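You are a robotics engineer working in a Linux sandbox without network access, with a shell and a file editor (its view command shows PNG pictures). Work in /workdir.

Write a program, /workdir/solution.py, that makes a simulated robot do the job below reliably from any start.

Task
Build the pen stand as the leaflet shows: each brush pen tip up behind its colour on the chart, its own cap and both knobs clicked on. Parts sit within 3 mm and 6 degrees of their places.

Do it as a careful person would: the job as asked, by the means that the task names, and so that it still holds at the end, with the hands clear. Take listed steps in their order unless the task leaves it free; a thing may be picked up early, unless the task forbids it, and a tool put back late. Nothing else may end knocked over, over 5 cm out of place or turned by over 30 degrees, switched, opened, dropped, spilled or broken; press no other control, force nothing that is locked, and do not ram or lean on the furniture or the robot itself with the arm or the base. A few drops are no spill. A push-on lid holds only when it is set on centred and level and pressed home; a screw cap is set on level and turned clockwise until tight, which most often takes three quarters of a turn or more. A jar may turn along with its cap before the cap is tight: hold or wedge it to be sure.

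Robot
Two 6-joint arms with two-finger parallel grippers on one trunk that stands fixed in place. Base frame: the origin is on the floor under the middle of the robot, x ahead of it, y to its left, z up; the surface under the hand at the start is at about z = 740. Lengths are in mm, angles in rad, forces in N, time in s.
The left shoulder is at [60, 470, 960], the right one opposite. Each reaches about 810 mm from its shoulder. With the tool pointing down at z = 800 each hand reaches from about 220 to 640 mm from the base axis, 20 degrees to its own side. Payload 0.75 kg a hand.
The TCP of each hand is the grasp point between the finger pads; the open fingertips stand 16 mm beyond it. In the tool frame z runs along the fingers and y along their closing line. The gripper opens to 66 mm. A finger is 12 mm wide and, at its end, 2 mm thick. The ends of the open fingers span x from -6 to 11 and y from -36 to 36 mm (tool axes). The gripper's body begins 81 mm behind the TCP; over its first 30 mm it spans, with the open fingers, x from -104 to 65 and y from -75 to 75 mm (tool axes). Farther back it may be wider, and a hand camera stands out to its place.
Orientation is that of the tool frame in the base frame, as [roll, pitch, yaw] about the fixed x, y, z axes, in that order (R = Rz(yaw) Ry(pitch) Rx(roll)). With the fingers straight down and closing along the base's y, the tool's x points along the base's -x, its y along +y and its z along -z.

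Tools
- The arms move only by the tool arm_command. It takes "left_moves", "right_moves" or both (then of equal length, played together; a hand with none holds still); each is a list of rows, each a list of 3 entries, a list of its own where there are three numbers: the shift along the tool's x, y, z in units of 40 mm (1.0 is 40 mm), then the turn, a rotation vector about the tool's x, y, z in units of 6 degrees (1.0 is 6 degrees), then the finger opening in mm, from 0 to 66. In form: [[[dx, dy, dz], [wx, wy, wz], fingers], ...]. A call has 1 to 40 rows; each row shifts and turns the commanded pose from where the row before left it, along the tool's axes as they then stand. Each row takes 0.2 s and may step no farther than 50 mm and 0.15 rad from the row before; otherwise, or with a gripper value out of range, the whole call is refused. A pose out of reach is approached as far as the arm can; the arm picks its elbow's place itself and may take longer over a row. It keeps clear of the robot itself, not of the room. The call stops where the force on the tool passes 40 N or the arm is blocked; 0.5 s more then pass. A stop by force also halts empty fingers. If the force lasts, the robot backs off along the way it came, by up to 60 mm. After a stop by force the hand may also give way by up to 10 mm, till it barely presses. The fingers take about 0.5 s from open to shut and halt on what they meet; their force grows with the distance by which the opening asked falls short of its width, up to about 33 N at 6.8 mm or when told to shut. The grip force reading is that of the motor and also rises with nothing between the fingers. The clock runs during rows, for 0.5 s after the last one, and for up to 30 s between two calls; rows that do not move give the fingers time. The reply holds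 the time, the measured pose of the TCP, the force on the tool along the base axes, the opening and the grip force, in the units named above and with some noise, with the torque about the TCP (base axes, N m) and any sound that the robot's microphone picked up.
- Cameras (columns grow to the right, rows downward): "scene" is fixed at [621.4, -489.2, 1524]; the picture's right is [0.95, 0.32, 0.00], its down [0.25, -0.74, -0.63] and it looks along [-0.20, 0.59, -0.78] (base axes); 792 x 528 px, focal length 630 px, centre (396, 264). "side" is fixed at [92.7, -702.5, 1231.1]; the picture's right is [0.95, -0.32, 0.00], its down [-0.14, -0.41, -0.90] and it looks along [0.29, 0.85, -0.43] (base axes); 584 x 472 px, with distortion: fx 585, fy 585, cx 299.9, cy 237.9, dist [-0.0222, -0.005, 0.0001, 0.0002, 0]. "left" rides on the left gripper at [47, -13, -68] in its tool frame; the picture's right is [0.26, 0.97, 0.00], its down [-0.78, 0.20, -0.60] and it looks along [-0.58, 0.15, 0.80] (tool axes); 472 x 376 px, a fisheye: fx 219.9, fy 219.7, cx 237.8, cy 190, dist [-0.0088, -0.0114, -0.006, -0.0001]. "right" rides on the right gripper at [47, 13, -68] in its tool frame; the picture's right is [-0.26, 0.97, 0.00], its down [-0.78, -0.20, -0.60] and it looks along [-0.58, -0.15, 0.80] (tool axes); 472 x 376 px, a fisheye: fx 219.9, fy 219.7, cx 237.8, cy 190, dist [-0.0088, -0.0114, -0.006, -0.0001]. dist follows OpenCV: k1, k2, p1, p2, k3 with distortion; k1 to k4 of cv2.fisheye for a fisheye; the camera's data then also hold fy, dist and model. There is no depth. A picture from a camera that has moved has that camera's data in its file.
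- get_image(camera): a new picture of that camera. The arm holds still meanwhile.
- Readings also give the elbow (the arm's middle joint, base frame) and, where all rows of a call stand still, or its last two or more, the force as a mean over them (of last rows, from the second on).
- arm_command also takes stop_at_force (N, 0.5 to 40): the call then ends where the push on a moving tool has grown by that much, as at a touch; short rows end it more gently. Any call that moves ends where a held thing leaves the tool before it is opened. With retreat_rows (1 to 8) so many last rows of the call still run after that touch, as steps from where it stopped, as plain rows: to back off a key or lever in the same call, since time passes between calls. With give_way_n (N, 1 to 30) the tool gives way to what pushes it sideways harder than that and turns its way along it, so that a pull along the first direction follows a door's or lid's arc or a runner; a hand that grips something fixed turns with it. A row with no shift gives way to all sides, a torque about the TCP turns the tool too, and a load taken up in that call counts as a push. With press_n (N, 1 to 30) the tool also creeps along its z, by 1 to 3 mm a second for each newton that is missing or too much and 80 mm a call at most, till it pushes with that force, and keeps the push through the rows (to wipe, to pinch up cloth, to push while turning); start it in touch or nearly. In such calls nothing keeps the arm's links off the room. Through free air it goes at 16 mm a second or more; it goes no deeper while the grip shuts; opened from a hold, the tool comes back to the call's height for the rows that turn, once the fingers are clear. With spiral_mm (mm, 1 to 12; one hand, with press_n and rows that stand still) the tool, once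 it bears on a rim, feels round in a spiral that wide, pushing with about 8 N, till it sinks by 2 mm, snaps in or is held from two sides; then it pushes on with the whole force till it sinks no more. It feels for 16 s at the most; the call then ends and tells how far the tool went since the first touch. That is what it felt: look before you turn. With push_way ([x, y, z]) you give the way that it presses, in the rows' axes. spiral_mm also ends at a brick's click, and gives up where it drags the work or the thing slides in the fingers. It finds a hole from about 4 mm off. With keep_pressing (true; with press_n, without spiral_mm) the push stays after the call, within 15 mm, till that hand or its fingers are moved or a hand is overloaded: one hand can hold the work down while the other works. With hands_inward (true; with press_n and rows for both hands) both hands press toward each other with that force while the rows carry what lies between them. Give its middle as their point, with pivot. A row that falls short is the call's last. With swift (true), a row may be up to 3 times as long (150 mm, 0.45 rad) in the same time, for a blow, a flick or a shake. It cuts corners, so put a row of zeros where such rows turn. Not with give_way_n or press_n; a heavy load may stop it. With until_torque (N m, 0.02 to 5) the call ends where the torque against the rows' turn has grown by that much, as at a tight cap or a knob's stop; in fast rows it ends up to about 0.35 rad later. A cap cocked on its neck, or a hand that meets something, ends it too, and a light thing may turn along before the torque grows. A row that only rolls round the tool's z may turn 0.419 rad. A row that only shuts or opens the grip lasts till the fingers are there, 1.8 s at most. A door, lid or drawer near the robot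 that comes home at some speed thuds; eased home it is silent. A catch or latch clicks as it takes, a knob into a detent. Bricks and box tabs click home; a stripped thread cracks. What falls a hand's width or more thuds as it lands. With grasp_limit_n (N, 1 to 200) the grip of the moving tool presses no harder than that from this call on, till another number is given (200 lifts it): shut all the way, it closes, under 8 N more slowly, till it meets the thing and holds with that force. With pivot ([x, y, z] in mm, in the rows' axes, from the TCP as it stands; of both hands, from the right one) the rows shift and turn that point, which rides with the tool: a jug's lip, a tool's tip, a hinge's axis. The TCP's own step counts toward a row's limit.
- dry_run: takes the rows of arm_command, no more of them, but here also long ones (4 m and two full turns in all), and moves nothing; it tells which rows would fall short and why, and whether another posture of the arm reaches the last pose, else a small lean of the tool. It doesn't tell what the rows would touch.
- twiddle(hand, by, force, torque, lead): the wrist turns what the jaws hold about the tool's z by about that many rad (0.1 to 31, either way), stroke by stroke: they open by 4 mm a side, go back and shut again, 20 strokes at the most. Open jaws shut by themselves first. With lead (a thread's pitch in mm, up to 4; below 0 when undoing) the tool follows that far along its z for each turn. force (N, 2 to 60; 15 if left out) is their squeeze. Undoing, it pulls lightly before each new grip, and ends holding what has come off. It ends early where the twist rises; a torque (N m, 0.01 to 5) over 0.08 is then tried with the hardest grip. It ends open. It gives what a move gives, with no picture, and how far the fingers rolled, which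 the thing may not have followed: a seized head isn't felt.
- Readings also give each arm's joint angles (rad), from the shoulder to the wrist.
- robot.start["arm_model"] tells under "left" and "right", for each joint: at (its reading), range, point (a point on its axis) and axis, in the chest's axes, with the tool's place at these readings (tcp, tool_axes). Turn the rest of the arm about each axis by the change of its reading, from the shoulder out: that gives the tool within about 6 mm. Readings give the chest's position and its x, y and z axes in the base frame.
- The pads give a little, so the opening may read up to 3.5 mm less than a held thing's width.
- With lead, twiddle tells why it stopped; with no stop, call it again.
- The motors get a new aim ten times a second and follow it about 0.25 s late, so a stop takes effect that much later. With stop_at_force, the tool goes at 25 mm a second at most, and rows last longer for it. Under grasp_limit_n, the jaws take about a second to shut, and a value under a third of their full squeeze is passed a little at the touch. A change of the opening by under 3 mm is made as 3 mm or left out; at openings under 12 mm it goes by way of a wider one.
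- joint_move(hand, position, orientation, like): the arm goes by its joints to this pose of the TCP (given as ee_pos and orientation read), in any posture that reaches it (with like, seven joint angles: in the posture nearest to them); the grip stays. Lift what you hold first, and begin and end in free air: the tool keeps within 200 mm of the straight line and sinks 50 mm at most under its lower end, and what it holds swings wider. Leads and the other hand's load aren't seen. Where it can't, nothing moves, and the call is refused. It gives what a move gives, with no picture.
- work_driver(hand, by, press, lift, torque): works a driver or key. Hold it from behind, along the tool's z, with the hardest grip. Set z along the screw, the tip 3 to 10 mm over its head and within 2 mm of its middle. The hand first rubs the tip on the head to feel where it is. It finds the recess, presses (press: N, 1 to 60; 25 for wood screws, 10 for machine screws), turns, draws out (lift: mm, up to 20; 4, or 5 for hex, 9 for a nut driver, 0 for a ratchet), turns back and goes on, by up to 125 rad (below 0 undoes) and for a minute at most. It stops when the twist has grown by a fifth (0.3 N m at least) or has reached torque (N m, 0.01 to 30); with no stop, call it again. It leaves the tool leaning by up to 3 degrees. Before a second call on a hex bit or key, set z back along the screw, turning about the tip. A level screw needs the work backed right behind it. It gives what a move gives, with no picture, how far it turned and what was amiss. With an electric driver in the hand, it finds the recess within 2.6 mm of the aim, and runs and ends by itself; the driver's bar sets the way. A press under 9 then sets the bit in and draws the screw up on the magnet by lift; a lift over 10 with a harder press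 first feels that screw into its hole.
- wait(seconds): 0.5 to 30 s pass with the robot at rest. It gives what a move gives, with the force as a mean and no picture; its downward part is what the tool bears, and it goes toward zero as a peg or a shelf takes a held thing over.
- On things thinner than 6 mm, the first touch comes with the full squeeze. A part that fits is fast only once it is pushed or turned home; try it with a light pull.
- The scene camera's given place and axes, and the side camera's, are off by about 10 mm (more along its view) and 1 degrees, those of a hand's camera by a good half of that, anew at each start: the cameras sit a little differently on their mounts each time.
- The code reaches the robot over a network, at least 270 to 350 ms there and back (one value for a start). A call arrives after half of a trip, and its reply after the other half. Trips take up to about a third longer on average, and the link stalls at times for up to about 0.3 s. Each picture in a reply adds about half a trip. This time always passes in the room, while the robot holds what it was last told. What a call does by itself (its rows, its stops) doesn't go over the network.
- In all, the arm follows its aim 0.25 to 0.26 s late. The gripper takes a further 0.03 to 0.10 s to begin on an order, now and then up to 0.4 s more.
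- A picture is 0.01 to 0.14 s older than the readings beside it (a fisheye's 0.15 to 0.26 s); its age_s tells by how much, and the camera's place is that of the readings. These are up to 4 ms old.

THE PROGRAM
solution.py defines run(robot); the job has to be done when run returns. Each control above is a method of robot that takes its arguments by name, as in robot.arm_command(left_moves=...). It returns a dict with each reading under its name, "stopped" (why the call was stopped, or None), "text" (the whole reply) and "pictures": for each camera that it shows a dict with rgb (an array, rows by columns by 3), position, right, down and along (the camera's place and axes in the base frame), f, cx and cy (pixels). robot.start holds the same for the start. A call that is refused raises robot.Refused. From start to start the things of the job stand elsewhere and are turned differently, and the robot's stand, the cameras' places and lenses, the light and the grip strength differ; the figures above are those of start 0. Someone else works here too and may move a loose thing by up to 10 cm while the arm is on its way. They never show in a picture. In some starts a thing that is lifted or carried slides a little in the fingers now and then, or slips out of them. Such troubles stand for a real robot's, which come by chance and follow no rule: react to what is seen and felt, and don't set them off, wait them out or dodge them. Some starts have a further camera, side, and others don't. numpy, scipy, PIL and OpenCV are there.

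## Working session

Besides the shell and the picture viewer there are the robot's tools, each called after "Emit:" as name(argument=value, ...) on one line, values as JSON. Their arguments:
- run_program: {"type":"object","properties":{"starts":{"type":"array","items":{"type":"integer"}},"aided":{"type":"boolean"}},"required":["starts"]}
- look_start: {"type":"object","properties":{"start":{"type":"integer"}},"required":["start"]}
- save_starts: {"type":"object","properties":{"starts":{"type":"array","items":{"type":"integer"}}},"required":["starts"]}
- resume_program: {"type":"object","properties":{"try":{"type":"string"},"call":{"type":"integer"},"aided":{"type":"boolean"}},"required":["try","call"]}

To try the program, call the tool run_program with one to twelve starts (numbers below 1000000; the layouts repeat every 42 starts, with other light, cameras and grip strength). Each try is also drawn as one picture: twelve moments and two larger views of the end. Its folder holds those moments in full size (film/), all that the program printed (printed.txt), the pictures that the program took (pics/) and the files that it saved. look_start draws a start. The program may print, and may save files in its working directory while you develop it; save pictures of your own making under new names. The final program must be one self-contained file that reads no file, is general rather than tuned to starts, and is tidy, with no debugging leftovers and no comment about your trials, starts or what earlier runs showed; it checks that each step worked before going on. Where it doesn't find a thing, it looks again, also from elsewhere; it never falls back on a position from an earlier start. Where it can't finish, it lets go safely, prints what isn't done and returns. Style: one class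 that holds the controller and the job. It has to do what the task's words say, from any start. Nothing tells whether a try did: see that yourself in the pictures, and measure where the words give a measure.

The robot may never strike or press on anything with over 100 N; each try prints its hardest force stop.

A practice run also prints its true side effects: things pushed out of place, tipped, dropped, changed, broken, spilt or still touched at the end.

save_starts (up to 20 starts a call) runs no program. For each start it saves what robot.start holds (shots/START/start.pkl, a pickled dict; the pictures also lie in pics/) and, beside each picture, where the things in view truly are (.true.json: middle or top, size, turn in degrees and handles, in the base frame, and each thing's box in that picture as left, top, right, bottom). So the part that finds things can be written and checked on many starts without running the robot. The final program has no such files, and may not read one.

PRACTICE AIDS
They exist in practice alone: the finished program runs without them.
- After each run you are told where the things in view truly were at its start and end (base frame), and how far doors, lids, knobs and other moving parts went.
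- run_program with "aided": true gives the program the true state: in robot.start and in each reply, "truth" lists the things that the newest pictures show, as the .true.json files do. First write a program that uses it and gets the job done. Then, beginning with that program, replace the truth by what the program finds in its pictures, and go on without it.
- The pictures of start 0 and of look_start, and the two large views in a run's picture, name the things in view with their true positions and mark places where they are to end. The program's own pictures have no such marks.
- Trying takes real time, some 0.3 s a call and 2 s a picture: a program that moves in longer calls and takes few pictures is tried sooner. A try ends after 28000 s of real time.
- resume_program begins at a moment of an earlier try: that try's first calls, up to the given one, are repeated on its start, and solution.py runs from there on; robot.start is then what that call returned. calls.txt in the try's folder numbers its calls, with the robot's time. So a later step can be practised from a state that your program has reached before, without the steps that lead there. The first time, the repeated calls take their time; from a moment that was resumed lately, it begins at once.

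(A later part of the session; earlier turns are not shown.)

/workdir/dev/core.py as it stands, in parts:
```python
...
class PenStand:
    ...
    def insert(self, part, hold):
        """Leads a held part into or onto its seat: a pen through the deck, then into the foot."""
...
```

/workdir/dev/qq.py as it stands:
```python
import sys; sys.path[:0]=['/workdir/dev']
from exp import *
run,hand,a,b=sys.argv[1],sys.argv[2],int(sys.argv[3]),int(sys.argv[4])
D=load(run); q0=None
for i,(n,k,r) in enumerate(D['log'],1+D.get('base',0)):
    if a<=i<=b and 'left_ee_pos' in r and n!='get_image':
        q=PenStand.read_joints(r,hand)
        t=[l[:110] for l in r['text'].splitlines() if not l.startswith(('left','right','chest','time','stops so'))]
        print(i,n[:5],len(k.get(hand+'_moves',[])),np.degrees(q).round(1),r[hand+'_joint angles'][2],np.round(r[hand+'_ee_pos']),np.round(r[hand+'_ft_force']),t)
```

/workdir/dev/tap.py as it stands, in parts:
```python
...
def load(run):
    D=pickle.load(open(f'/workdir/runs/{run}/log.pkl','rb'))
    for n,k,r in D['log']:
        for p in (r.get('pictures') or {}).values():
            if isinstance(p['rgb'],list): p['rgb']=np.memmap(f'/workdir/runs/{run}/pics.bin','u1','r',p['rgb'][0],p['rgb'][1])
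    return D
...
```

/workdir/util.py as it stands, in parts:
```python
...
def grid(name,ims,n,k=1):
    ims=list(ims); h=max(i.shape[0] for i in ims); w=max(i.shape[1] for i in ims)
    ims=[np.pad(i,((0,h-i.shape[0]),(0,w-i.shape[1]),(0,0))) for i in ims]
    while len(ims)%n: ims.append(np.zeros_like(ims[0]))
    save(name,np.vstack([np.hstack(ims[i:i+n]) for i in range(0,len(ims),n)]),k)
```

```bash
cd /workdir; cat src/b_shapes.py
```

```text
# ---------------------------------------------------------------- materials

COLOURS = ("red", "orange", "yellow", "green", "blue", "purple", "pink")
PAINT = {"red": (215, 45, 40), "orange": (240, 135, 40), "yellow": (240, 215, 55),
         "green": (60, 165, 65), "blue": (40, 100, 205), "purple": (130, 55, 185),
         "pink": (240, 125, 185)}

# For each material, the mix of red, green and blue that drops across its outline.
TINT = {name: unit(np.array(rgb) - np.mean(rgb)) for name, rgb in PAINT.items()}
TINT.update(cream=np.array([0.5, 0.4, 0.1]), tan=np.array([0.7, 0.0, -0.9]),
            white=np.array([0.0, 0.3, 0.7]), black=np.array([-1.0, -0.2, 0.5]),
            dark=np.array([-0.5, -0.3, -0.2]), facet=np.array([0.5, 0.4, 0.1]),
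            card=np.array([0.5, 0.4, 0.1]))
# Other materials are also told by any change of colour, as shade may darken them.
BY_TINT_ALONE = ("cream", "dark", "facet")
# Edges that are often faint: of white, and between two faces of one material.
FAINT = ("white", "facet")

# Least and greatest hue in degrees and least and greatest saturation: first as the
# material is, then as it comes out where the picture is overexposed.
HUES = {"red": ((-9, 8, 0.5, 1), (-15, 12, 0.35, 1)),
        "orange": ((19, 36, 0.62, 1), (24, 44, 0.35, 1)),
        "yellow": ((48, 64, 0.5, 1), (53, 72, 0.25, 1)),
        "green": ((105, 145, 0.35, 1), (105, 150, 0.3, 1)),
        "blue": ((205, 232, 0.45, 1), (190, 230, 0.35, 1)),
        "purple": ((255, 288, 0.35, 1), (255, 292, 0.3, 1)),
        "pink": ((308, 340, 0.25, 0.6), (295, 340, 0.14, 0.6)),
        "tan": ((27, 44, 0.33, 0.62), (32, 65, 0.16, 0.55)),
        "brown": ((10, 27, 0.25, 0.62), (15, 30, 0.2, 0.4))}


# ---------------------------------------------------------------- shapes

def oblong(x0, x1, y0, y1, z):
    return np.array([(x0, y0, z), (x1, y0, z), (x1, y1, z), (x0, y1, z)], float)


def ring(radius, z, count=10):
    angles = np.arange(count) * 2 * np.pi / count
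    return np.c_[radius * np.cos(angles), radius * np.sin(angles), np.full(count, z)]


def block(x0, x1, y0, y1, z0, z1):
    return oblong(x0, x1, y0, y1, z0), oblong(x0, x1, y0, y1, z1)


def drum(radius, z0, z1, top_radius=None):
    return ring(1.03 * radius, z0), ring(1.03 * (top_radius or radius), z1)


def solid(*pieces, pitch=7.0):
    """Convex pieces, each between two polygons, as planes and as points on their edges."""
    planes, cloud = [], []
    for low, high in pieces:
        planes.append(np.unique(ConvexHull(np.r_[low, high]).equations.round(4), axis=0))
        for a, b in zip(np.r_[low, low, high],
                        np.r_[high, np.roll(low, 1, 0), np.roll(high, 1, 0)]):
            cloud.append(np.linspace(a, b, int(norm(b - a) / pitch) + 1, endpoint=False))
    return Record(planes=planes, cloud=np.unique(np.vstack(cloud), axis=0))


def gather(posed):
    """Joins (solid, pose) pairs into one solid with its planes in one table."""
    planes, cloud = [], []
    for body, pose in posed:
        back = inv(pose)
        planes += [piece @ back for piece in body.planes]
        cloud.append(apply(pose, body.cloud))
    return Record(planes=planes, cloud=np.vstack(cloud), table=np.vstack(planes),
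                  starts=np.cumsum([0] + [len(piece) for piece in planes[:-1]]))


def distance(points, body):
    """How far each point at least lies from a gathered solid; below 0 inside."""
    heights = np.float32(body.table) @ np.float32(np.c_[points, np.ones(len(points))].T)
    ends = np.r_[body.starts[1:], len(heights)]
    return np.min([heights[a:b].max(0) for a, b in zip(body.starts, ends)], 0)


def hidden(eye, points, body):
    """Which points a gathered solid hides from the eye."""
    rays = points - eye
    rays *= 1 - 2.5 / norm(rays, axis=1, keepdims=True)
    height = (body.table @ np.r_[eye, 1])[:, None]
    slope = body.table[:, :3] @ rays.T + 1e-9
    crossing = -height / slope
    enter = np.maximum.reduceat(np.where(slope < 0, crossing, 0), body.starts)
    leave = np.minimum.reduceat(np.where(slope > 0, crossing, 1), body.starts)
    return (np.maximum(enter, 0) < np.minimum(leave, 1)).any(0)


def line(a, b, outward, material, pitch=2.5):
    """Samples of an edge: points, tangents, the way out of the material, the material."""
    a, b = np.array(a, float), np.array(b, float)
    count = int(np.clip(norm(b - a) / pitch, 1, 36))
    points = a + (b - a) * (np.arange(count)[:, None] + 0.5) / count
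    return points, np.tile(unit(b - a), (count, 1)), np.tile(outward, (count, 1)), material


def hole(x, y, z, radius):
    inward = -ring(1, 0, 16)
    return (x, y, z) - radius * inward, np.cross((0, 0, 1), inward), inward, "cream"


def turned_edges(profile, eye):
    """What shows of a turned part: its outline and the borders of its colours."""
    faces = [(np.array(a[:2], float), np.array(b[:2], float), a[2])
             for a, b in zip(profile, profile[1:])]
    around, up = ring(1, 0, 36), np.array([0.0, 0, 1])
    ways = [unit(b - a) for a, b, _ in faces]
    seen = [way[1] * (around @ eye - a[0]) - way[0] * (eye[2] - a[1]) > 0
            for way, (a, _, _) in zip(ways, faces)]
    edges = []
    for k, (a, b, material) in enumerate(faces):
        dr, dz = ways[k]
        cosine = (a[0] + dr * (eye[2] - a[1]) / max(dz, 1e-6)) / np.hypot(*eye[:2])
        if abs(cosine) < 1 and norm(b - a) > 3 and material:
            for angle in np.arctan2(eye[1], eye[0]) + np.arccos(cosine) * np.array([-1, 1]):
                out = np.array([np.cos(angle), np.sin(angle), 0])
                edges.append(line(a[0] * out + a[1] * up, b[0] * out + b[1] * up,
                                  dz * out - dr * up, material, 2.0))
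        for step, (radius, z) in ((-1, a), (1, b)):
            if radius > 3 and material:
                j = k + step
                convex = step * (dr * ways[j][1] - dz * ways[j][0]) > 0
                border = material in COLOURS and faces[j][2] != material
                out = around[seen[k] & np.where(seen[j], border, convex and bool(faces[j][2]))]
                edges.append((radius * out + z * up, np.cross(up, out),
                              step * (dr * out + dz * up), material))
    return edges


def turned(profile, *pieces, **more):
    """A round part. Its profile lists (radius, height, material up to the next entry)."""
    return Record(edges=lambda eye: turned_edges(profile, eye), solid=solid(*pieces),
                  round=True, **more)


def plate(length, width, low, high, material, marks, **more):
    """A flat part, seen by the outline of its top and by the marks on that."""
    corners = oblong(-length / 2, length / 2, -width / 2, width / 2, high)

    def edges(eye):
        found = list(marks)
        for a, b in zip(corners, np.roll(corners, -1, 0)):
            way = unit(b - a)
            out = np.cross(way, (0, 0, 1))
            found.append(line(a + 5 * way, b - 5 * way, out,
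                              "facet" if out @ (eye - a) > 0 else material, 5.0))
        return found if eye[2] > high + 10 else []

    body = solid(block(-length / 2, length / 2, -width / 2, width / 2, low, high))
    return Record(edges=edges, solid=body, round=False, **more)


def chart_edges(eye):
    y, card = 1.5 * np.sign(eye[1]), "card" if eye[1] > 40 else "cream"
    found = [line((-109, -y, 40), (109, -y, 40), (0, -y, 1), card, 5.0)]
    found += [line((x, y, 15), (x, y, 38), (x, 0, 0), card) for x in (-112, 112)]
    for x, colour in zip(PEN_X, COLOURS if y < 0 else ()):
        for s in (-1, 1):
            found += [line((x - 9, y, 26 + 9 * s), (x + 9, y, 26 + 9 * s), (0, 0, s), colour, 4),
                      line((x + 12 * s, y, 20), (x + 12 * s, y, 32), (s, 0, 0), colour, 4)]
    return found


def spots(material, weight, points):
    """Points that tell a part by showing a material (weight above 0) or not showing it."""
    return material, weight, np.array(points, float)


def grips(width, places, leans, depths=(4, 10)):
    """Poses of the tool on a part: at places (x, z, cost), leaning from its upright."""
    return [Record(pose=shift(x, 0, z) @ pointing(0, lean, roll) @ shift(-2.5, 0, -depth),
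                   width=width, slack=0, cost=cost + 0.05 * depth + (lean / 75) ** 2 + roll / 400)
            for (x, z, cost), lean, roll, depth in product(places, leans, (0, 180), depths)]


def nudges(height):
    """Poses of the tool with the lowest corner of its shut fingertips on top of a part."""
    return [Record(pose=shift(z=height) @ pointing(0, lean, roll) @ shift(-corner, 0, -15),
                   width=0, slack=0, cost=(lean / 50) ** 2 + roll / 400)
            for lean in range(10, 80, 10) for roll, corner in ((0, 7), (180, 0))]


def laid_down(middle, radius, yaws):
    return [turn("z", radians(yaw)) @ shift(-middle, 0, radius) @ LYING for yaw in yaws]


def column(z0, z1, count=4):
    return np.linspace((0, 0, z0), (0, 0, z1), count)


def sleeve(radius, z0, z1):
    return np.vstack([ring(radius, z, 4) for z in np.linspace(z0, z1, 3)])


# The foot's frame lies in the middle of its top: x along the holes, the slot toward -y.
PEN_X = 32.0 * np.arange(-3, 4)
PILLAR_X = (-130.0, 130.0)
ROW_Y, SLOT_Y = 8.0, -26.0
HOLE_DEPTH, PEG_LENGTH, DECK_Z, DECK_THICKNESS, CAP_Z = 14.0, 12.0, 40.0, 8.0, 96.0
LYING = turn("y", np.pi / 2)

FOOT = plate(
    294, 76, -24, 0, "cream",
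    [hole(x, ROW_Y, 0, 7.5) for x in PEN_X] + [hole(x, ROW_Y, 0, 5) for x in PILLAR_X]
    + [line((-110, SLOT_Y + 1.8 * s, 0), (110, SLOT_Y + 1.8 * s, 0), (0, -s, 0), "cream", 8)
       for s in (-1, 1)],
    spots=[spots("cream", 1, [(x, y, 0) for x in 32 * np.arange(-3.5, 4) for y in (-12, 8, 30)]
                 + [(x, y, 0) for x in (-141, 141) for y in (-28, -10, 28)]),
           spots("cream", -0.5, [(x, ROW_Y, 0) for x in (*PEN_X, *PILLAR_X)]),
           spots("cream", -0.5, [(x, y, 0) for x in (-154, 154) for y in (-25, 0, 25)]
                 + [(x, y, 0) for x in PEN_X for y in (-45, 45)])],
    rests=[shift(z=24)], rack=None)
DECK = plate(
    290, 32, 0, 8, "tan",
    [hole(x, 0, 8, 7.6) for x in PEN_X] + [hole(x, 0, 8, 4.4) for x in PILLAR_X],
    spots=[spots("tan", 1, [(x, y, 8) for x in (*32 * np.arange(-3.5, 4), -140, 140)
                            for y in (-10, 0, 10)]),
           spots("tan", -0.5, [(x, y, 8) for x in PEN_X for y in (-26, 26)]),
           spots("tan", -0.5, [(x, 0, 8) for x in (*PEN_X, -154, 154, -160, 160)])],
    rests=[shift(z=12), shift()], stopovers=[], entry=19.5, rims=[19.5], home=3, snap=False, pecks=1,
    hangs=[shift(z=19.5)] + [shift(z=10) @ turn("y", tilt) for tilt in (-0.075, 0.075)],
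    rack=solid(block(-82, -68, -25, 25, -12, 0), block(68, 82, -25, 25, -12, 0),
               block(-68, 68, -8, 8, -12, 0)),
    grips=grips(32, [(x, 4, (x / 70) ** 2) for x in (0, -25, 25, -50, 50, -102, 102)],
                range(-54, 55, 9), (4, 9)))
CHART = Record(
    edges=chart_edges, solid=solid(block(-112, 112, -1.5, 1.5, 0, 40)), round=False,
    spots=[spots(colour, 1 / 7, [(x + dx, -1.5, 26) for dx in (-6, 0, 6)])
           for x, colour in zip(PEN_X, COLOURS)],
    rests=[shift(z=5)], stopovers=[], entry=6, rims=[6], home=3, snap=False, pecks=1,
    hangs=[shift(z=7) @ turn("y", tilt) for tilt in (-0.063, 0.063)],
    rack=solid(block(-119, 119, -17, 17, -5, 11)),
    grips=grips(3, [(x, z, (100 - abs(x)) / 15 + (z - 27) / 10)
                    for x in (-100, 100, -80, 80, -55, 55, -28, 28, 0) for z in (27, 31, 35)],
                range(-48, 49, 8), (9,)))
PILLAR = turned(
    [(0, 0, "tan"), (4.6, 0, "tan"), (4.6, 12, "tan"), (9, 12, "tan"), (9, 52, "tan"),
     (4, 52, "tan"), (4, 69.5, None), (2.5, 71.5, None), (0, 71.5, None)],
    drum(4.6, 0, 12), drum(9, 12, 52), drum(4, 52, 71.5),
    spots=[spots("tan", 1, column(14, 62, 5)), spots("tan", -1, sleeve(19, 16, 60))],
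    rests=[shift(), shift(z=9) @ LYING], entry=12, rims=[12], home=0.5, snap=False,
    pecks=0, rack=None, hangs=[shift(z=12)],
    stopovers=[shift()] + laid_down(35, 9, (-90, 90, 180)),
    grips=grips(18, [(0, 26, 0), (0, 31, 0.5), (0, 37, 1.5), (0, 45, 3)],
                (0, 15, 27, 38, 48, 56, 64, 76, 90))
    + grips(18, [(0, 22, 1), (0, 30, 0)], (110, 125, 140), (8,))
    + grips(8, [(0, 63, 12)], (38, 48, 56, 64, 72)))
KNOB = turned(
    [(0, 0, "black"), (9.5, 0, "black"), (9.5, 13, "black"), (8.4, 16, "black"),
     (5.5, 18, "black"), (0, 18, None)], drum(9.5, 0, 18),
    spots=[spots("black", 1, np.r_[ring(5, 6, 4), ring(4, 12, 4)]),
           spots("black", -1, ring(18, 9, 8)), spots("brown", 0.4, ring(19, 0, 8))],
    rests=[shift(z=16), shift(), shift(z=9.5) @ LYING], entry=12, rims=[11], home=6,
    snap=True, pecks=2, stopovers=[shift()], hangs=[shift(z=11)], rack=None, nudges=nudges(18),
    grips=grips(19, [(0, 9, 0)], (0, 15, 25, 35, 43, 50), (7, 10)))
PEN = {colour: turned(
    [(0, 0, colour), (6, 0, colour), (7, 1, colour), (7, 13, "white"), (7, 85, colour),
     (7, 112, "white"), (5.8, 112, "white"), (5.8, 119, "white"), (2.5, 128, colour),
     (0.5, 137, colour), (0, 137, None)], drum(7, 0, 112), drum(5.8, 112, 137, 1.5),
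    spots=[spots(colour, 0.6, column(89, 108)), spots(colour, 0.4, column(4, 9, 2)),
           spots(colour, -0.6, column(25, 73)), spots(colour, -0.4, sleeve(15, 90, 108))],
    rests=[shift(z=18.5) @ LYING, shift(z=7) @ LYING], entry=62, rims=[62, 14], home=3,
    snap=False, pecks=2, stopovers=laid_down(68, 7, (-50, 0, 50)), hangs=[shift(z=14)],
    rack=solid(block(12.5, 18.5, -22, 22, 10, 106), block(0, 18.5, -22, 22, 10, 27),
               block(0, 18.5, -22, 22, 88, 107)),
    grips=grips(14, [(0, 36, 0.3), (0, 56, 0), (0, 75, 0.2), (0, 81, 0.2), (0, 100, 0)],
                (20, 33, 45, 53, 60, 68, 78, 90, 105, 120), (7, 11))) for colour in COLOURS}
CAP = {colour: turned(
    [(0, 0, colour), (8.5, 0, colour), (7.9, 36, colour), (0, 36, None)], drum(8.5, 0, 36, 7.9),
    spots=[spots(colour, 1, column(5, 31)), spots(colour, -0.6, sleeve(17, 6, 30)),
           spots(colour, -0.4, [(0, 0, -12), (0, 0, 48)])],
    rests=[shift(z=10), shift(), shift(z=18.5) @ LYING, shift(z=8.5) @ LYING], entry=25,
    rims=[8], home=8, snap=True, pecks=1, rack=None, nudges=nudges(36), hangs=[shift(z=8)],
    stopovers=[shift()] + laid_down(18, 8.3, (0, 180)),
    grips=grips(17, [(0, 24, 0), (0, 30, 0.2)], (0, 15, 27, 38, 48, 56, 64, 76, 90), (6, 10))
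    + grips(17, [(0, 5, 2), (0, 11, 1), (0, 17, 0.5)], (64, 76, 90), (5, 10))
    + grips(17, [(0, 12, 0)], (130, 155), (6,)))
    for colour in COLOURS}
CAP_REVERSED = shift(z=36) @ turn("x", np.pi)
PEG = solid(block(-20, 20, -21, 21, 0, 10), drum(5.5, 10, 23))
STAND = solid(block(-300, 182, -700, 700, 600, 843), block(-60, 140, 390, 550, 843, 1010),
              block(-60, 140, -550, -390, 843, 1010), pitch=25)
KNOB_RACK = solid(block(-27, 87, -57, 57, -16, 0))
# The chart goes in with either lower corner first, short of the slot's end. It is let go
# with that corner halfway in, and leaning off the deck, which leaves room for a finger.
CHART_ENTRIES = [shift(end * 108.5, 0, HOLE_DEPTH) @ turn("x", radians(3)) @ shift(z=-6)
                 @ turn("y", end * radians(slope)) @ shift(-end * 112)
                 for end, slope in product((-1, 1), (2.5, 10, 18))]


@lru_cache(maxsize=None)
def gripper(opening, whole=True, fingers=True):
    """The solid of a hand in its tool frame, with or without its body and its fingers."""
    sections = [oblong(-1.5, 8.5, 0, 2, 15), oblong(-18, 17.6, 4, 21.7, -30),
                oblong(-30, 28, 7, 34, -62)]
    pieces = []
    for side in (-1, 1):
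        cuts = [(section + (0, opening / 2, 0)) * (1, side, 1) for section in sections]
        pieces += zip(cuts, cuts[1:])
    reach = opening / 2 + 34
    body = (block(-30, 27, -reach, reach, -80, -62), block(-37, 32, -75, 75, -110, -79),
            block(-110, -37, -28, 28, -140, -92), block(32, 63, -28, 28, -105, -70),
            block(-40, 35, -38, 38, -225, -110))
    return solid(*pieces * fingers, *body * whole, pitch=10.0 if whole else 4.0)


def finger_edges(opening):
    """The sharp edges of a hand's own fingers, as its camera sees them."""
    found = []
    for side in (-1, 1):
        def at(x, y, z):
            return x, side * (opening / 2 + y), z
        found += [line(at(8.7, 2.3, 14), at(16.5, 19.5, -25), (0, side, 0), "dark", 1.5),
                  line(at(-1.8, -0.07, 13.6), at(-21.3, 5.47, -40), (0, -side, 0), "dark", 2),
                  line(at(-0.5, -0.15, 14.65), at(7.5, -0.06, 14.87), (0, -side, 0), "dark", 1)]
    return found


def clearance(body, pose, scene):
    """The gap between a gathered solid at a pose and a gathered scene with the table."""
    cloud = apply(pose, body.cloud)
    low, high = cloud.min(0) - 30, cloud.max(0) + 30
    near = scene.cloud[((scene.cloud > low) & (scene.cloud < high)).all(1)]
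    gap = min(cloud[:, 2].min() - TABLE, distance(cloud, scene).min())
    return min(gap, distance(apply(inv(pose), near), body).min(initial=30))


def resting_error(shape, pose, mm, degrees, unevenness=0.4):
    """How far a part that rests on something may be off a pose, in its own axes."""
    if abs(pose[2, 2]) > 0.8:
        return spread((mm, mm, unevenness),
                      (unevenness, unevenness, 0 if shape.round else degrees / 2))
    return spread((unevenness, 1.5 * mm, mm), (1.5 * degrees, unevenness, 0))
```

```bash
cd /workdir; cat dev/n.sh; cat dev/ft.py | head -40; ls runs | tail -12; dev/n.sh 034_start12 98 130 200; python3 dev/ft.py 034_start12 103 109 pillar
```

```text
#!/bin/bash
# n.sh RUN a b
awk -v a=$2 -v b=$3 '{n=substr($1,2)+0} n>=a && n<=b' /workdir/runs/$1/notes.txt | cut -c1-${4:-190}
import sys; sys.path[:0]=['/workdir/dev']
from exp import *
run,a,b=sys.argv[1],int(sys.argv[2]),int(sys.argv[3]); names=sys.argv[4].split(',')
D=load(run); last=None
for i,(n,k,r) in enumerate(D['log'],1+D.get('base',0)):
    if a<=i<=b:
        T=[(t['name'][-6:],[round(v) for v in t['centre']],round(t.get('turn',t.get('yaw',0)) or 0),t.get('tilt')) for t in r.get('truth') or [] if t['name'].endswith(tuple(names))]
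        t=[l[:100] for l in r['text'].splitlines() if l.startswith(('heard','stopped'))]
        if (T and T!=last) or t: print(i,n[:5],r.get('time'),T if T!=last else '',t)
        last=T or last
033_start3
033_start4
033_start7
033_start9
034_start10
034_start12
034_start16
034_start19
034_start23
034_start30
034_start8
034_start9
[101] plan pillar take  left grip 56.00 [-6.9 0.0 70.7] lean 56.00 q [41.0 67.0 42.0 -32.0 18.0 37.0] gape 16 cost 4.25
[105]  look l pillar 0.95 0.94 true [648, 4, 776] t0 est [646.7 0.8 776.2]
[107] TROUBLE the pillar is not where it should be
[114]  find pillar 3 0.00
103 get_i None [('pillar', [648, 4, 776], -164, 0), ('pillar', [474, -399, 776], -128, 0)] []
107 arm_c 246.9 [('pillar', [623, 24, 756], -130, 70), ('pillar', [474, -399, 776], -128, 0)] []
```

```bash
cd /workdir; sed -n 103,112p runs/034_start12/calls.txt | cut -c1-330; python3 dev/qq.py 034_start12 left 103 108; cat dev/looks.py | head -30; ls runs/034_start12/pics | sed -n 30,50p
```

```text
103 240.8 s get_image
104 242.6 s arm_command
105 242.9 s get_image
106 245.1 s arm_command
107 246.9 s arm_command
108 249.3 s arm_command
109 251.2 s arm_command
110 251.5 s get_image
111 253.6 s arm_command
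112 253.9 s get_image
104 arm_c 4 [ 41.   61.2  50.6 -34.6  16.6  41.4] 0.0 [632.  15. 826.] [-5.  6.  3.] []
106 arm_c 5 [ 40.8  67.3  41.7 -29.5  18.9  35.9] 0.0 [644.   8. 808.] [-5.  7.  3.] []
107 arm_c 4 [ 40.8  67.3  41.7 -29.6  18.9  36.1] 0.0 [644.   8. 808.] [-3.  3.  2.] []
108 arm_c 4 [ 40.8  67.3  41.5 -30.2  19.2  36.5] 0.0 [645.   9. 809.] [ 2. -3.  0.] []
import sys,glob,cv2; sys.path.insert(0,'/workdir'); import util
run=sys.argv[1]; fs=sorted(glob.glob(f'/workdir/runs/{run}/look_*.jpg'))
if len(sys.argv)>2:
    want=[int(a) for a in sys.argv[2].split(',')]; fs=[min(fs,key=lambda f:abs(int(f[-8:-4])-w)) for w in want]
n=int(sys.argv[3]) if len(sys.argv)>3 else 3
ims=[cv2.imread(f)[...,::-1] for f in fs]; k=min(1,1700/(n*ims[0].shape[1]))
util.grid('a',[cv2.resize(i,None,fx=k,fy=k,interpolation=cv2.INTER_AREA) for i in ims],n)
029_right.png
031_right.json
031_right.png
035_right.json
035_right.png
038_right.json
038_right.png
041_right.json
041_right.png
044_right.json
044_right.png
048_left.json
048_left.png
051_left.json
051_left.png
054_left.json
054_left.png
056_left.json
056_left.png
059_left.json
059_left.png
```

```bash
cd /workdir; ls runs/034_start12/ runs/034_start12/pics | tr '\n' ' ' | cut -c1-1500; python3 - <<'E'
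import sys,cv2,glob; sys.path.insert(0,'/workdir'); import util
fs=[f for f in sorted(glob.glob('/workdir/runs/034_start12/pics/*_left.png')) if 100<=int(f.split('/')[-1][:3])<=116]
print(fs)
util.grid('a',[cv2.imread(f)[...,::-1] for f in fs[:6]],3)
E
```

```text
runs/034_start12/: calls.txt film film.png log.pkl look_0105.jpg look_0158.jpg look_0163.jpg look_0165.jpg look_0167.jpg look_0176.jpg look_0182.jpg look_0184.jpg look_0186.jpg look_0200.jpg look_0202.jpg look_0205.jpg look_0207.jpg notes.txt pics pics.bin printed.txt snaps.pkl solution.py  runs/034_start12/pics: 000_left.json 000_left.png 000_right.json 000_right.png 000_scene.json 000_scene.png 000_side.json 000_side.png 003_left.json 003_left.png 006_left.json 006_left.png 008_left.json 008_left.png 011_left.json 011_left.png 013_left.json 013_left.png 015_left.json 015_left.png 020_right.json 020_right.png 022_right.json 022_right.png 024_right.json 024_right.png 027_right.json 027_right.png 029_right.json 029_right.png 031_right.json 031_right.png 035_right.json 035_right.png 038_right.json 038_right.png 041_right.json 041_right.png 044_right.json 044_right.png 048_left.json 048_left.png 051_left.json 051_left.png 054_left.json 054_left.png 056_left.json 056_left.png 059_left.json 059_left.png 061_left.json 061_left.png 063_left.json 063_left.png 067_right.json 067_right.png 069_right.json 069_right.png 071_right.json 071_right.png 074_right.json 074_right.png 076_right.json 076_right.png 078_right.json 078_right.png 081_right.json 081_right.png 083_right.json 083_right.png 085_right.json 085_right.png 087_right.json 087_right.png 090_right.json 090_right.png 092_right.json 092_right.png 095_left.json 095_left.png 098_left.json 098_left.png 100_left.json 100_left.png 102
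['/workdir/runs/034_start12/pics/100_left.png', '/workdir/runs/034_start12/pics/102_left.png', '/workdir/runs/034_start12/pics/104_left.png', '/workdir/runs/034_start12/pics/106_left.png']
```

View /workdir/v/a.png

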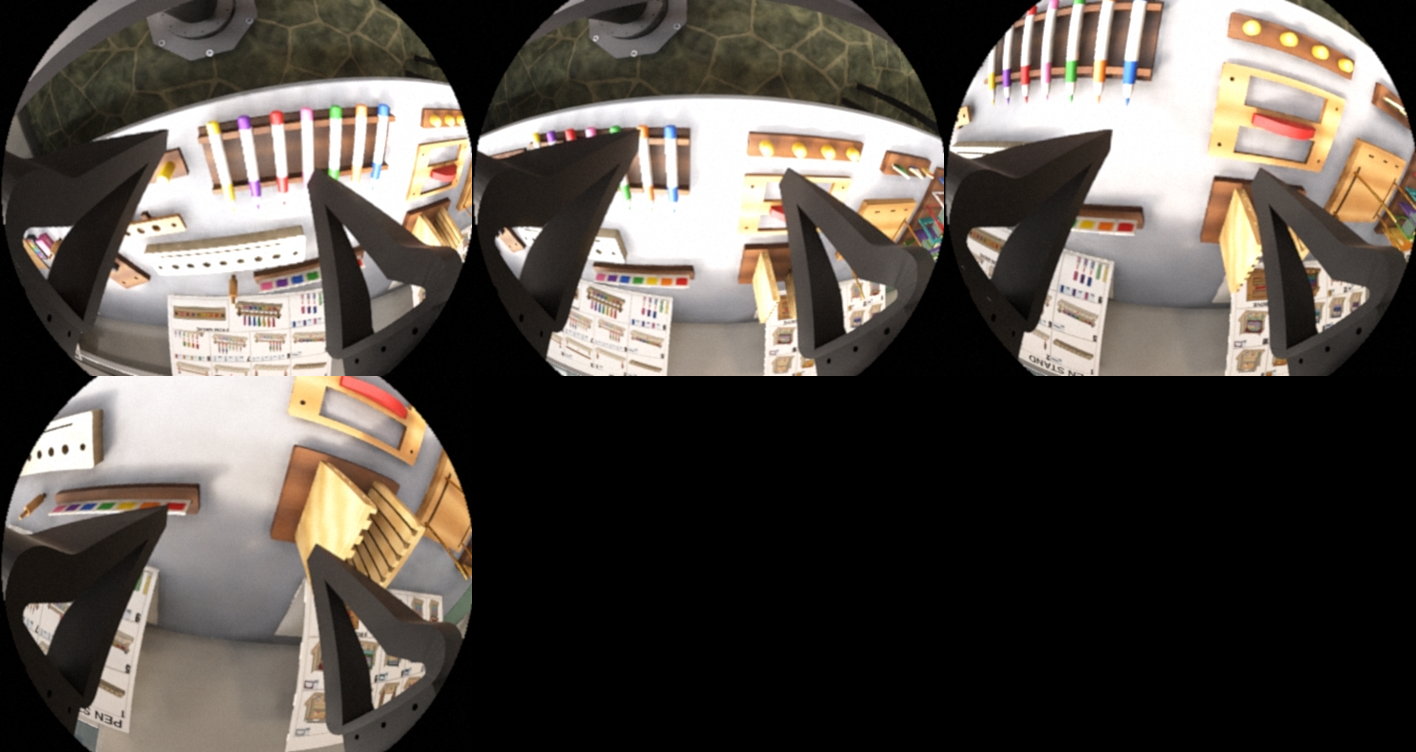

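```bash
cd /workdir; python3 dev/looks.py 034_start12 105,158,163 3; python3 - <<'E'
import sys; sys.path[:0]=['/workdir/dev']
from exp import *
D=load('034_start12')
for i,(n,k,r) in enumerate(D['log'],1):
    if 104<=i<=108 and n=='arm_command':
        print(i,[ (np.round(np.array(a)*40,1).tolist(),np.round(np.array(b)*6,1).tolist(),c) for a,b,c in k['left_moves']], {kk:v for kk,v in k.items() if 'moves' not in kk})
        print(r['text'][:420])
E
```

```text
104 [([5.8, 3.2, 11.1], [-0.3, 0.7, 0.0], 24), ([3.0, 0.1, 9.6], [0.1, -0.1, -0.2], 24), ([3.0, 0.1, 9.6], [0.1, -0.1, -0.2], 24), ([0.0, 0.0, 0.0], [-0.0, 0.0, 0.0], 24)] {}
time: 242.6
left_ee_pos: [632.2, 14.9, 826.2]
left_orientation: [-3.108, 0.958, 2.665]
left_ft_force: [-5.0, 5.6, 2.9]
left_ft_torque: [-0.06, -0.07, -0.1]
left_gripper_width: 24.2
left_grip_force: 0.0
left_joint angles: [0.716, 1.068, 0.0, 0.883, -0.604, 0.291, 0.723]
left_elbow: [279.9, 279.1, 1052.0]
right_ee_pos: [342.8, -330.3, 998.2]
right_orientation: [-3.126, 0.201, -3.122]
right_ft_force: [1.6, 0.6, 0.0]
rig
106 [([2.8, -0.4, 4.9], [0.1, 0.3, -0.1], 24), ([1.3, 0.1, 5.0], [-0.0, -0.1, 0.0], 24), ([1.3, 0.1, 4.9], [-0.0, -0.1, 0.0], 24), ([1.3, 0.1, 4.9], [-0.0, -0.1, 0.0], 24), ([-0.0, 0.0, -0.0], [-0.0, 0.0, -0.0], 24)] {}
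time: 245.1
left_ee_pos: [643.9, 8.2, 808.4]
left_orientation: [-3.108, 0.958, 2.665]
left_ft_force: [-5.2, 7.1, 2.8]
left_ft_torque: [-0.05, -0.08, -0.1]
left_gripper_width: 24.2
left_grip_force: 0.0
left_joint angles: [0.712, 1.175, 0.0, 0.728, -0.515, 0.33, 0.627]
left_elbow: [287.0, 274.2, 1020.9]
right_ee_pos: [342.7, -330.4, 998.2]
right_orientation: [-3.126, 0.201, -3.122]
right_ft_force: [1.7, 0.8, 0.0]
right
107 [([0.0, -0.0, 0.0], [0.0, 0.0, -0.0], 0.0), ([0.0, 0.0, -0.0], [0.0, -0.0, 0.0], 0.0), ([0.0, 0.0, -0.0], [0.0, -0.0, 0.0], 0.0), ([0.0, 0.0, -0.0], [0.0, -0.0, 0.0], 0.0)] {'grasp_limit_n': 200}
time: 246.9
left_ee_pos: [644.1, 8.2, 808.5]
left_orientation: [-3.108, 0.96, 2.667]
left_ft_force: [-2.8, 2.7, 2.3]
left_mean force: [-3.37, 3.49, 2.38]
left_ft_torque: [0.09, 0.11, 0.08]
left_gripper_width: 0.0
left_grip_force: 26.1
left_joint angles: [0.712, 1.175, 0.0, 0.728, -0.517, 0.33, 0.628]
left_elbow: [287.0, 274.2, 1020.9]
right_ee_pos: [342.6, -330.4, 998.3]
right_orientation: [-3.126, 0.201, -3.122]
rig
108 [([0.0, -0.0, 0.0], [0.0, 0.0, -0.0], 18.0), ([0.0, 0.0, -0.0], [0.0, 0.0, 0.0], 18.0), ([0.0, 0.0, -0.0], [0.0, 0.0, 0.0], 18.0), ([0.0, 0.0, -0.0], [0.0, 0.0, 0.0], 18.0)] {'grasp_limit_n': 200}
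time: 249.3
left_ee_pos: [644.8, 9.1, 809.1]
left_orientation: [-3.115, 0.96, 2.665]
left_ft_force: [1.7, -2.7, 0.1]
left_mean force: [1.35, -1.07, 0.13]
left_ft_torque: [0.07, 0.17, 0.04]
left_gripper_width: 17.9
left_grip_force: 0.0
left_joint angles: [0.712, 1.175, 0.0, 0.724, -0.527, 0.335, 0.637]
left_elbow: [287.0, 274.2, 1020.9]
right_ee_pos: [342.5, -330.4, 998.3]
right_orientation: [-3.126, 0.201, -3.121]
ri
```

View /workdir/v/a.png

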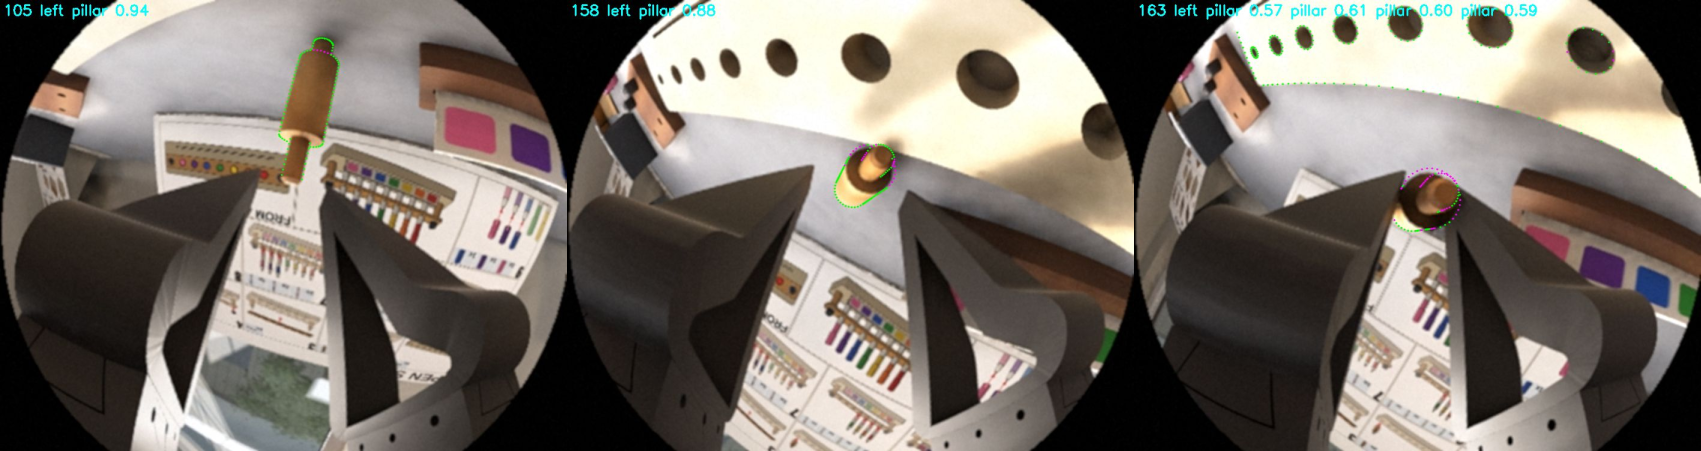

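```bash
cd /workdir; cat dev/exp.py | cut -c1-220; grep -h "plan pillar take" runs/03[34]*/notes.txt | awk '{print $5,$7,$8,$9,$10,$12}' | sort | uniq -c | sort -rn | head -30
```

```text
import sys; sys.path[:0]=['/workdir/dev']
from tap import *
import os
def err(ps,node,goal):
    T=ps.pose(node); e=between(goal,T); return np.r_[T[:3,3]-goal[:3,3],np.degrees(goal[:3,:3]@e[3:])]
def f(x):
    if isinstance(x,np.ndarray): return '['+' '.join(f'{v:.1f}' for v in x.ravel())+']'
    if isinstance(x,float): return f'{x:.2f}'
    return str(x)
class Dev(PenStand):
    base=0; todo=[]; ends=[]
    def n(s): return s.robot.n+s.base
    def log(s,*a): open('notes.txt','a').write(f'[{s.n()}] '+' '.join(map(f,a))+'\n')
    def note(s,tag,*a):
        if tag=='track':
            view,part,marks,fits=a; s.picture(view,[*marks,part]); h=s.holder(part); e=between(inv(s.arms[h].grip.pose),part.local)
            return s.log(' track',view.hand[0],*[f'{n.name[0]}{r or 0:.2f}' for n,r in s.shown if n is not part],fits,np.r_[e[:3],np.degrees(e[3:])],'doubt',s.doubt(part),'w',s.arms[h].width,s.truth(part))
        if tag=='marks': s.marks=a[0]; return
        if tag=='look':
            s.picture(s.last,a[:1]); return s.log(' look',s.last.hand[0],a[0].name,*[float(x) for x in a[1]],s.truth(a[0]))
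        if tag in('above','down','felt','in','pushed'):
            h=s.holder(a[0]); return s.log(' ',tag,err(s,*a),'F',s.force(h))
        if tag=='plan':
            part,hold,fin=a; g=hold.grip.pose
            return s.log('plan',part.name,'put' if s.holder(part) else 'take','GOAL' if fin else '',hold.hand,'grip',np.degrees(np.arccos(-g[2,2])),g[:3,3],'lean',np.degrees(np.arccos(-hold.tool[2,2])),'q',np.degrees(hol
        if tag=='seated':
            view,part,fits=a; b=s.belief(); s.believe(fits[0].belief); s.picture(view,[s.foot,part]); t=s.truth(part); s.believe(b)
            return s.log(' seated',view.hand[0],part.name,*[float(x.mean) for x in fits],s.clicked,t)
        if tag=='end':
            view,cap,end,sight=a; s.ends.append((s.n(),cap.name,view.lens,s.relation(s.arms[view.hand].camera,cap)[0],end,sight,s.shown[-1][1],s.pose(cap),s.robot.log[-1][2].get('truth')))
            return s.log(' end',view.hand[0],cap.name,sight,s.shown[-1][1])
        s.log(tag,*a)
        if tag=='TROUBLE': print(s.n(),str(a[0])[:70])
    def order(s,hand,*a,**k):
        r=super().order(hand,*a,**k)
        t=[l[:90] for l in s.reading['text'].splitlines() if not l.startswith(('left','right','chest','time','stops so'))]
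        if t: s.log('   TEXT',t)
        return r
    def truth(s,part):
        T=s.robot.log[-1][2].get('truth') or []; c=apply(s.pose(part),(part.shape.solid.cloud.max(0)+part.shape.solid.cloud.min(0))/2)
        key=part.name.replace(' pen',' brush pen').replace(' cap',' brush pen cap')
        T=[t for t in T if t['name'].endswith(key)]
        if not T: return ''
        t=min(T,key=lambda t:norm(c-t['centre'])); return f"true {[int(v) for v in t['centre']]} t{t.get('tilt')} est {f(c)}"
    def take_view(s,hand):
        s.shown=[]; s.last=super().take_view(hand); s.seen.append((s.n(),hand,s.flat(),{h:(a.width,a.holds and s.nodes.index(a.holds)) for h,a in s.arms.items()})); return s.last
    def flat(s):
        c,n,a=s.belief(); return c.astype('f4'),[(p if p is None or isinstance(p,str) else s.nodes.index(p),l) for p,l in n],a
    def unflat(s,b): s.believe((b[0].astype(float),[(s.nodes[p] if isinstance(p,int) else p,l) for p,l in b[1]],b[2]))
    def match(s,view,node,*a,**k):
        r=super().match(view,node,*a,**k); s.shown.append((node,r)); return r
    def picture(s,view,nodes):
        im=draw(s,view,nodes); cv2.putText(im,f'{s.n()} {view.hand} '+' '.join(f'{n.name} {x or 0:.2f}' for n,x in s.shown),(5,25),0,.8,(0,255,255),2)
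        cv2.imwrite(f'look_{s.n():04d}.jpg',im[...,::-1],[1,80])
    def force(s,h): return np.array(s.reading.get(h+'_mean force') or s.reading[h+'_ft_force'])
    def install(s,part,place):
        if not s.holder(part): s.snaps[s.n()]=s.snapshot(part)
        super().install(part,place); s.log('=== done',part.name,round(s.reading['time']))
    def snapshot(s,part):
        ix=lambda n:n if n is None or isinstance(n,str) else s.nodes.index(n)
        return dict(part=s.nodes.index(part),cov=s.cov.copy(),nodes=[(ix(n.parent),n.local) for n in s.nodes],furniture=s.furniture,
            arms={h:{k:np.copy(v) if isinstance(v,np.ndarray) else v for k,v in vars(a).items() if k in('q','width','opening','offsets','aim','more_play')} for h,a in s.arms.items()},
            lenses=s.lenses,more=[{k:v for k,v in vars(n).items() if k in('last','misses','source','odds')} for n in s.nodes],steps=[(ix(p),T) for p,T in s.todo])
    def restore(s,S):
        s.cov=S['cov']; s.furniture=S['furniture']; s.lenses=S['lenses']
        for n,(p,l) in zip(s.nodes,S['nodes']): n.parent=s.nodes[p] if isinstance(p,int) else p; n.local=l
        for n,m in zip(s.nodes,S.get('more',())): vars(n).update(m)
        for h,a in s.arms.items(): vars(a).update(S['arms'][h])
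        s.todo=[(s.nodes[i],T) for i,T in S['steps']]
        return [p for p,_ in s.todo].index(s.nodes[S['part']])
    def carry_out(s,step): super().carry_out(step); return all(p in s.done for p,_ in step if p in(s.deck,*s.pillars))
    def find(s,part,views,*a):
        q=super().find(part,views,*a)
        if s.todo: s.log(' find',part.name,len(views),float(q),*([s.truth(part),'up',part.local[2,2]] if q else []))
        return q
    def steps(s):
        S=super().steps(); s.todo=sum(S,[]); return S
def main(robot,upto=99,resume=None,hook=None):
    tap=Tap(robot); t0=time.time()
    if resume:
        S=pickle.load(open(f'/workdir/runs/{resume[0]}/snaps.pkl','rb'))[resume[1]]; tap.start={**robot.start,'pictures':S['lenses']}
    ps=Dev(tap); ps.snaps={}; ps.seen=[]; ps.shown=[]
    try:
        if resume: ps.base=resume[1]; k=ps.restore(S)
        elif upto==99: ps.build(); k=99
        else: ps.explore(); ps.steps(); k=0
        if hook: hook(ps)
        for st in ps.todo[k:upto]: ps.carry_out([st])
    except Exception: traceback.print_exc(file=sys.stdout,limit=-3)
    print('calls',tap.n,'real',round(time.time()-t0),'robot',round(tap.spent),'cpu',round(time.process_time()),'MB',resource.getrusage(0).ru_maxrss//1024)
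    pickle.dump(ps.snaps,open('snaps.pkl','wb')); tap.dump(base=ps.base,seen=ps.seen,belief=ps.flat(),ends=ps.ends)
      2 right 110.00 [-6.7 -0.0 24.9] 19.20
      1 right 56.00 [-9.7 -0.0 40.5] 34.00
      1 right 56.00 [-6.9 0.0 70.7] 55.98
      1 right 48.00 [-5.8 0.0 44.5] 48.13
      1 right 48.00 [-5.8 0.0 34.5] 48.17
      1 right 38.00 [-4.2 0.0 35.4] 38.13
      1 right 38.00 [-4.2 0.0 35.4] 38.11
      1 right 38.00 [-4.2 0.0 35.4] 38.05
      1 right 38.00 [-4.2 0.0 32.4] 38.17
      1 right 38.00 [-4.2 0.0 32.4] 37.80
      1 right 27.00 [-2.3 0.0 36.0] 27.25
      1 right 27.00 [-2.3 0.0 36.0] 26.83
      1 right 27.00 [-2.3 0.0 33.0] 27.32
      1 right 15.00 [-5.0 -0.0 32.0] 15.12
      1 right 15.00 [-0.2 0.0 36.3] 15.04
      1 right 15.00 [-0.2 0.0 36.3] 15.03
      1 right 15.00 [-0.2 0.0 36.3] 15.00
      1 right 15.00 [-0.2 0.0 36.3] 14.71
      1 right 15.00 [-0.2 0.0 36.3] 14.39
      1 right 15.00 [-0.2 0.0 33.3] 15.11
      1 right 15.00 [-0.2 0.0 33.3] 15.02
      1 right 15.00 [-0.2 0.0 33.3] 14.32
      1 right 110.00 [-8.4 0.0 29.6] 19.66
      1 right 110.00 [-8.4 0.0 29.6] 18.80
      1 right 110.00 [-8.4 0.0 21.6] 19.56
      1 right 110.00 [-8.4 0.0 21.6] 19.34
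      1 right 110.00 [-6.7 -0.0 24.9] 19.87
      1 right 110.00 [-6.7 -0.0 16.9] 20.09
      1 right 110.00 [-6.7 -0.0 16.9] 19.82
      1 right 0.00 [2.5 0.0 33.0] 0.41
```

```bash
cd /workdir; grep -H "plan pillar take.* 70.7\|plan pillar take.* 6[0-9]\.[0-9]\] " runs/03[34]*/notes.txt | cut -c1-170
cat > solution.py <<'E'
import numpy as np
def run(robot):
    def show(r):
        print(r['left_gripper_width'], r['left_grip_force'], [(t['centre'],t.get('tilt')) for t in r.get('truth') or [] if t['name'].endswith('pillar')][:1])
    z=[0,0,0]
    show(robot.start)
    show(robot.arm_command(left_moves=[[[0,0,1e-4],z,0]]*4, grasp_limit_n=6))
    show(robot.get_image(camera='left'))
    show(robot.arm_command(left_moves=[[[0,0,1e-4],z,0]]*4, grasp_limit_n=15))
    show(robot.get_image(camera='left'))
    show(robot.arm_command(left_moves=[[[0,0,1e-4],z,0]]*4, grasp_limit_n=200))
    show(robot.get_image(camera='left'))
E
```

```text
runs/033_start13/notes.txt:[79] plan pillar take  right grip 56.00 [-6.9 0.0 70.7] lean 55.98 q [30.0 67.0 42.0 -55.0 30.0 68.0] gape 10 cost 3.35
runs/033_start19/notes.txt:[617] plan pillar take  left grip 38.00 [-4.2 0.0 38.4] lean 38.01 q [44.0 49.0 77.0 -42.0 26.0 63.0] gape 16 cost 2.92
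runs/033_start7/notes.txt:[84] plan pillar take  left grip 48.00 [-5.8 0.0 37.5] lean 48.17 q [46.0 67.0 44.0 -45.0 33.0 62.0] gape 16 cost 2.82
runs/034_start12/notes.txt:[101] plan pillar take  left grip 56.00 [-6.9 0.0 70.7] lean 56.00 q [41.0 67.0 42.0 -32.0 18.0 37.0] gape 16 cost 4.25
```

Emit:
resume_program(try="034_start12", call=106, aided=true)

```text
start 12: the program crashed; ended at 248 s after 2 calls; force stops 0; side effects: none; picture: runs/035_start12/film.png
truly, at the start (base frame, mm): pen stand foot middle [557.0, 6.0, 752.0], turned -92.0 degrees; pillar middle [648.0, 4.0, 776.0], turned -164.0 degrees; pillar middle [474.0, -399.0, 776.0], turned -128.0 degrees; pen deck middle [462.0, -176.0, 756.0], turned -88.0 degrees; colour chart middle [650.0, 168.0, 765.0], turned -86.0 degrees; red brush pen middle [388.0, 128.0, 759.0], turned -93.0 degrees; orange brush pen middle [393.0, 236.0, 759.0], turned -93.0 degrees; yellow brush pen middle [384.0, 55.0, 759.0], turned -93.0 degrees; green brush pen middle [391.0, 200.0, 759.0], turned -93.0 degrees; blue brush pen middle [395.0, 271.0, 759.0], turned -93.0 degrees; purple brush pen middle [386.0, 91.0, 759.0], turned -93.0 degrees; pink brush pen middle [389.0, 163.0, 759.0], turned -93.0 degrees; pillar knob middle [555.0, -244.0, 765.0], turned -69.0 degrees; pillar knob middle [577.0, -300.0, 765.0], turned -69.0 degrees; red brush pen cap middle [363.0, -94.0, 768.0], turned -90.0 degrees; orange brush pen cap middle [364.0, -214.0, 768.0], turned -90.0 degrees
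truly, at the end (base frame, mm): pen stand foot middle [557.0, 6.0, 752.0], turned -92.0 degrees; pillar middle [619.0, 26.0, 757.0], turned -133.0 degrees; pillar middle [474.0, -399.0, 776.0], turned -128.0 degrees; pen deck middle [462.0, -176.0, 756.0], turned -88.0 degrees; colour chart middle [650.0, 168.0, 765.0], turned -86.0 degrees; red brush pen middle [388.0, 128.0, 759.0], turned -93.0 degrees; orange brush pen middle [393.0, 236.0, 759.0], turned -93.0 degrees; yellow brush pen middle [384.0, 55.0, 759.0], turned -93.0 degrees; green brush pen middle [391.0, 200.0, 759.0], turned -93.0 degrees; blue brush pen middle [395.0, 271.0, 759.0], turned -93.0 degrees; purple brush pen middle [386.0, 91.0, 759.0], turned -93.0 degrees; pink brush pen middle [389.0, 163.0, 759.0], turned -93.0 degrees; pillar knob middle [555.0, -244.0, 765.0], turned -69.0 degrees; pillar knob middle [577.0, -300.0, 765.0], turned -69.0 degrees; red brush pen cap middle [363.0, -94.0, 768.0], turned -90.0 degrees; orange brush pen cap middle [364.0, -214.0, 768.0], turned -90.0 degrees
24.2 0.1 [([648.0, 4.0, 776.0], 0)]
0.4 0.2 [([619.0, 26.0, 757.0], 69)]
Traceback (most recent call last):
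  File "solution.py", line 8, in run
    show(robot.get_image(camera='left'))
    ~~~~^^^^^^^^^^^^^^^^^^^^^^^^^^^^^^^^
  File "solution.py", line 4, in show
    print(r['left_gripper_width'], r['left_grip_force'], [(t['centre'],t.get('tilt')) for t in r.get('truth') or [] if t['name'].endswith('pillar')][:1])
          ~^^^^^^^^^^^^^^^^^^^^^^
KeyError: 'left_gripper_width'
```

```bash
cd /workdir; cat > solution.py <<'E'
import numpy as np, cv2
def run(robot):
    ims=[]
    def show(r):
        print(r['left_gripper_width'], r['left_grip_force'], [(t['centre'],t.get('tilt')) for t in r.get('truth') or [] if t['name'].endswith('pillar')][:1])
    def pic():
        r=robot.get_image(camera='left'); ims.append(cv2.resize(r['pictures']['left']['rgb'][60:230,150:330,::-1],None,fx=2.5,fy=2.5,interpolation=cv2.INTER_CUBIC))
    z=[0,0,0]
    pic()
    for w in (18,13,7):
        show(robot.arm_command(left_moves=[[[0,0,1e-4],z,w]]*4)); pic()
    cv2.imwrite('/workdir/v/a.png',np.hstack(ims)); cv2.imwrite('a.png',np.hstack(ims))
E
dev/n.sh 033_start13 79 100
```

```text
[79]  seated l pillar 1.01 0.51 False true [526, 254, 787] t0 est [527.7 250.4 787.1]
[79] === done pillar 190
[79] plan pillar take  right grip 56.00 [-6.9 0.0 70.7] lean 55.98 q [30.0 67.0 42.0 -55.0 30.0 68.0] gape 10 cost 3.35
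[84]  look r pillar 1.00 0.98 true [740, -174, 776] t0 est [738.2 -179.3 775.9]
[91]  track r [0.89] [-0.0 0.3 1.4 0.2 -0.2 -0.0] doubt 1.93 w 6.80 true [742, -174, 818] t1 est [739.2 -179.0 818.1]
[91] plan pillar put GOAL right grip 55.85 [-6.7 0.0 69.2] lean 55.87 q [33.0 54.0 67.0 71.0 46.0 -102.0] gape 16 cost 1.86
[93]  track r f1.00 [0.84, 0.79, 0.69, 0.62] [-0.2 0.2 1.5 0.2 0.2 -0.0] doubt 0.74 w 6.80 true [517, -3, 818] t1 est [517.0 -7.0 818.0]
[95]  track r f1.00 [0.93] [-0.3 0.1 1.6 0.2 0.4 0.0] doubt 0.67 w 6.80 true [517, -4, 805] t1 est [517.0 -7.5 805.2]
```

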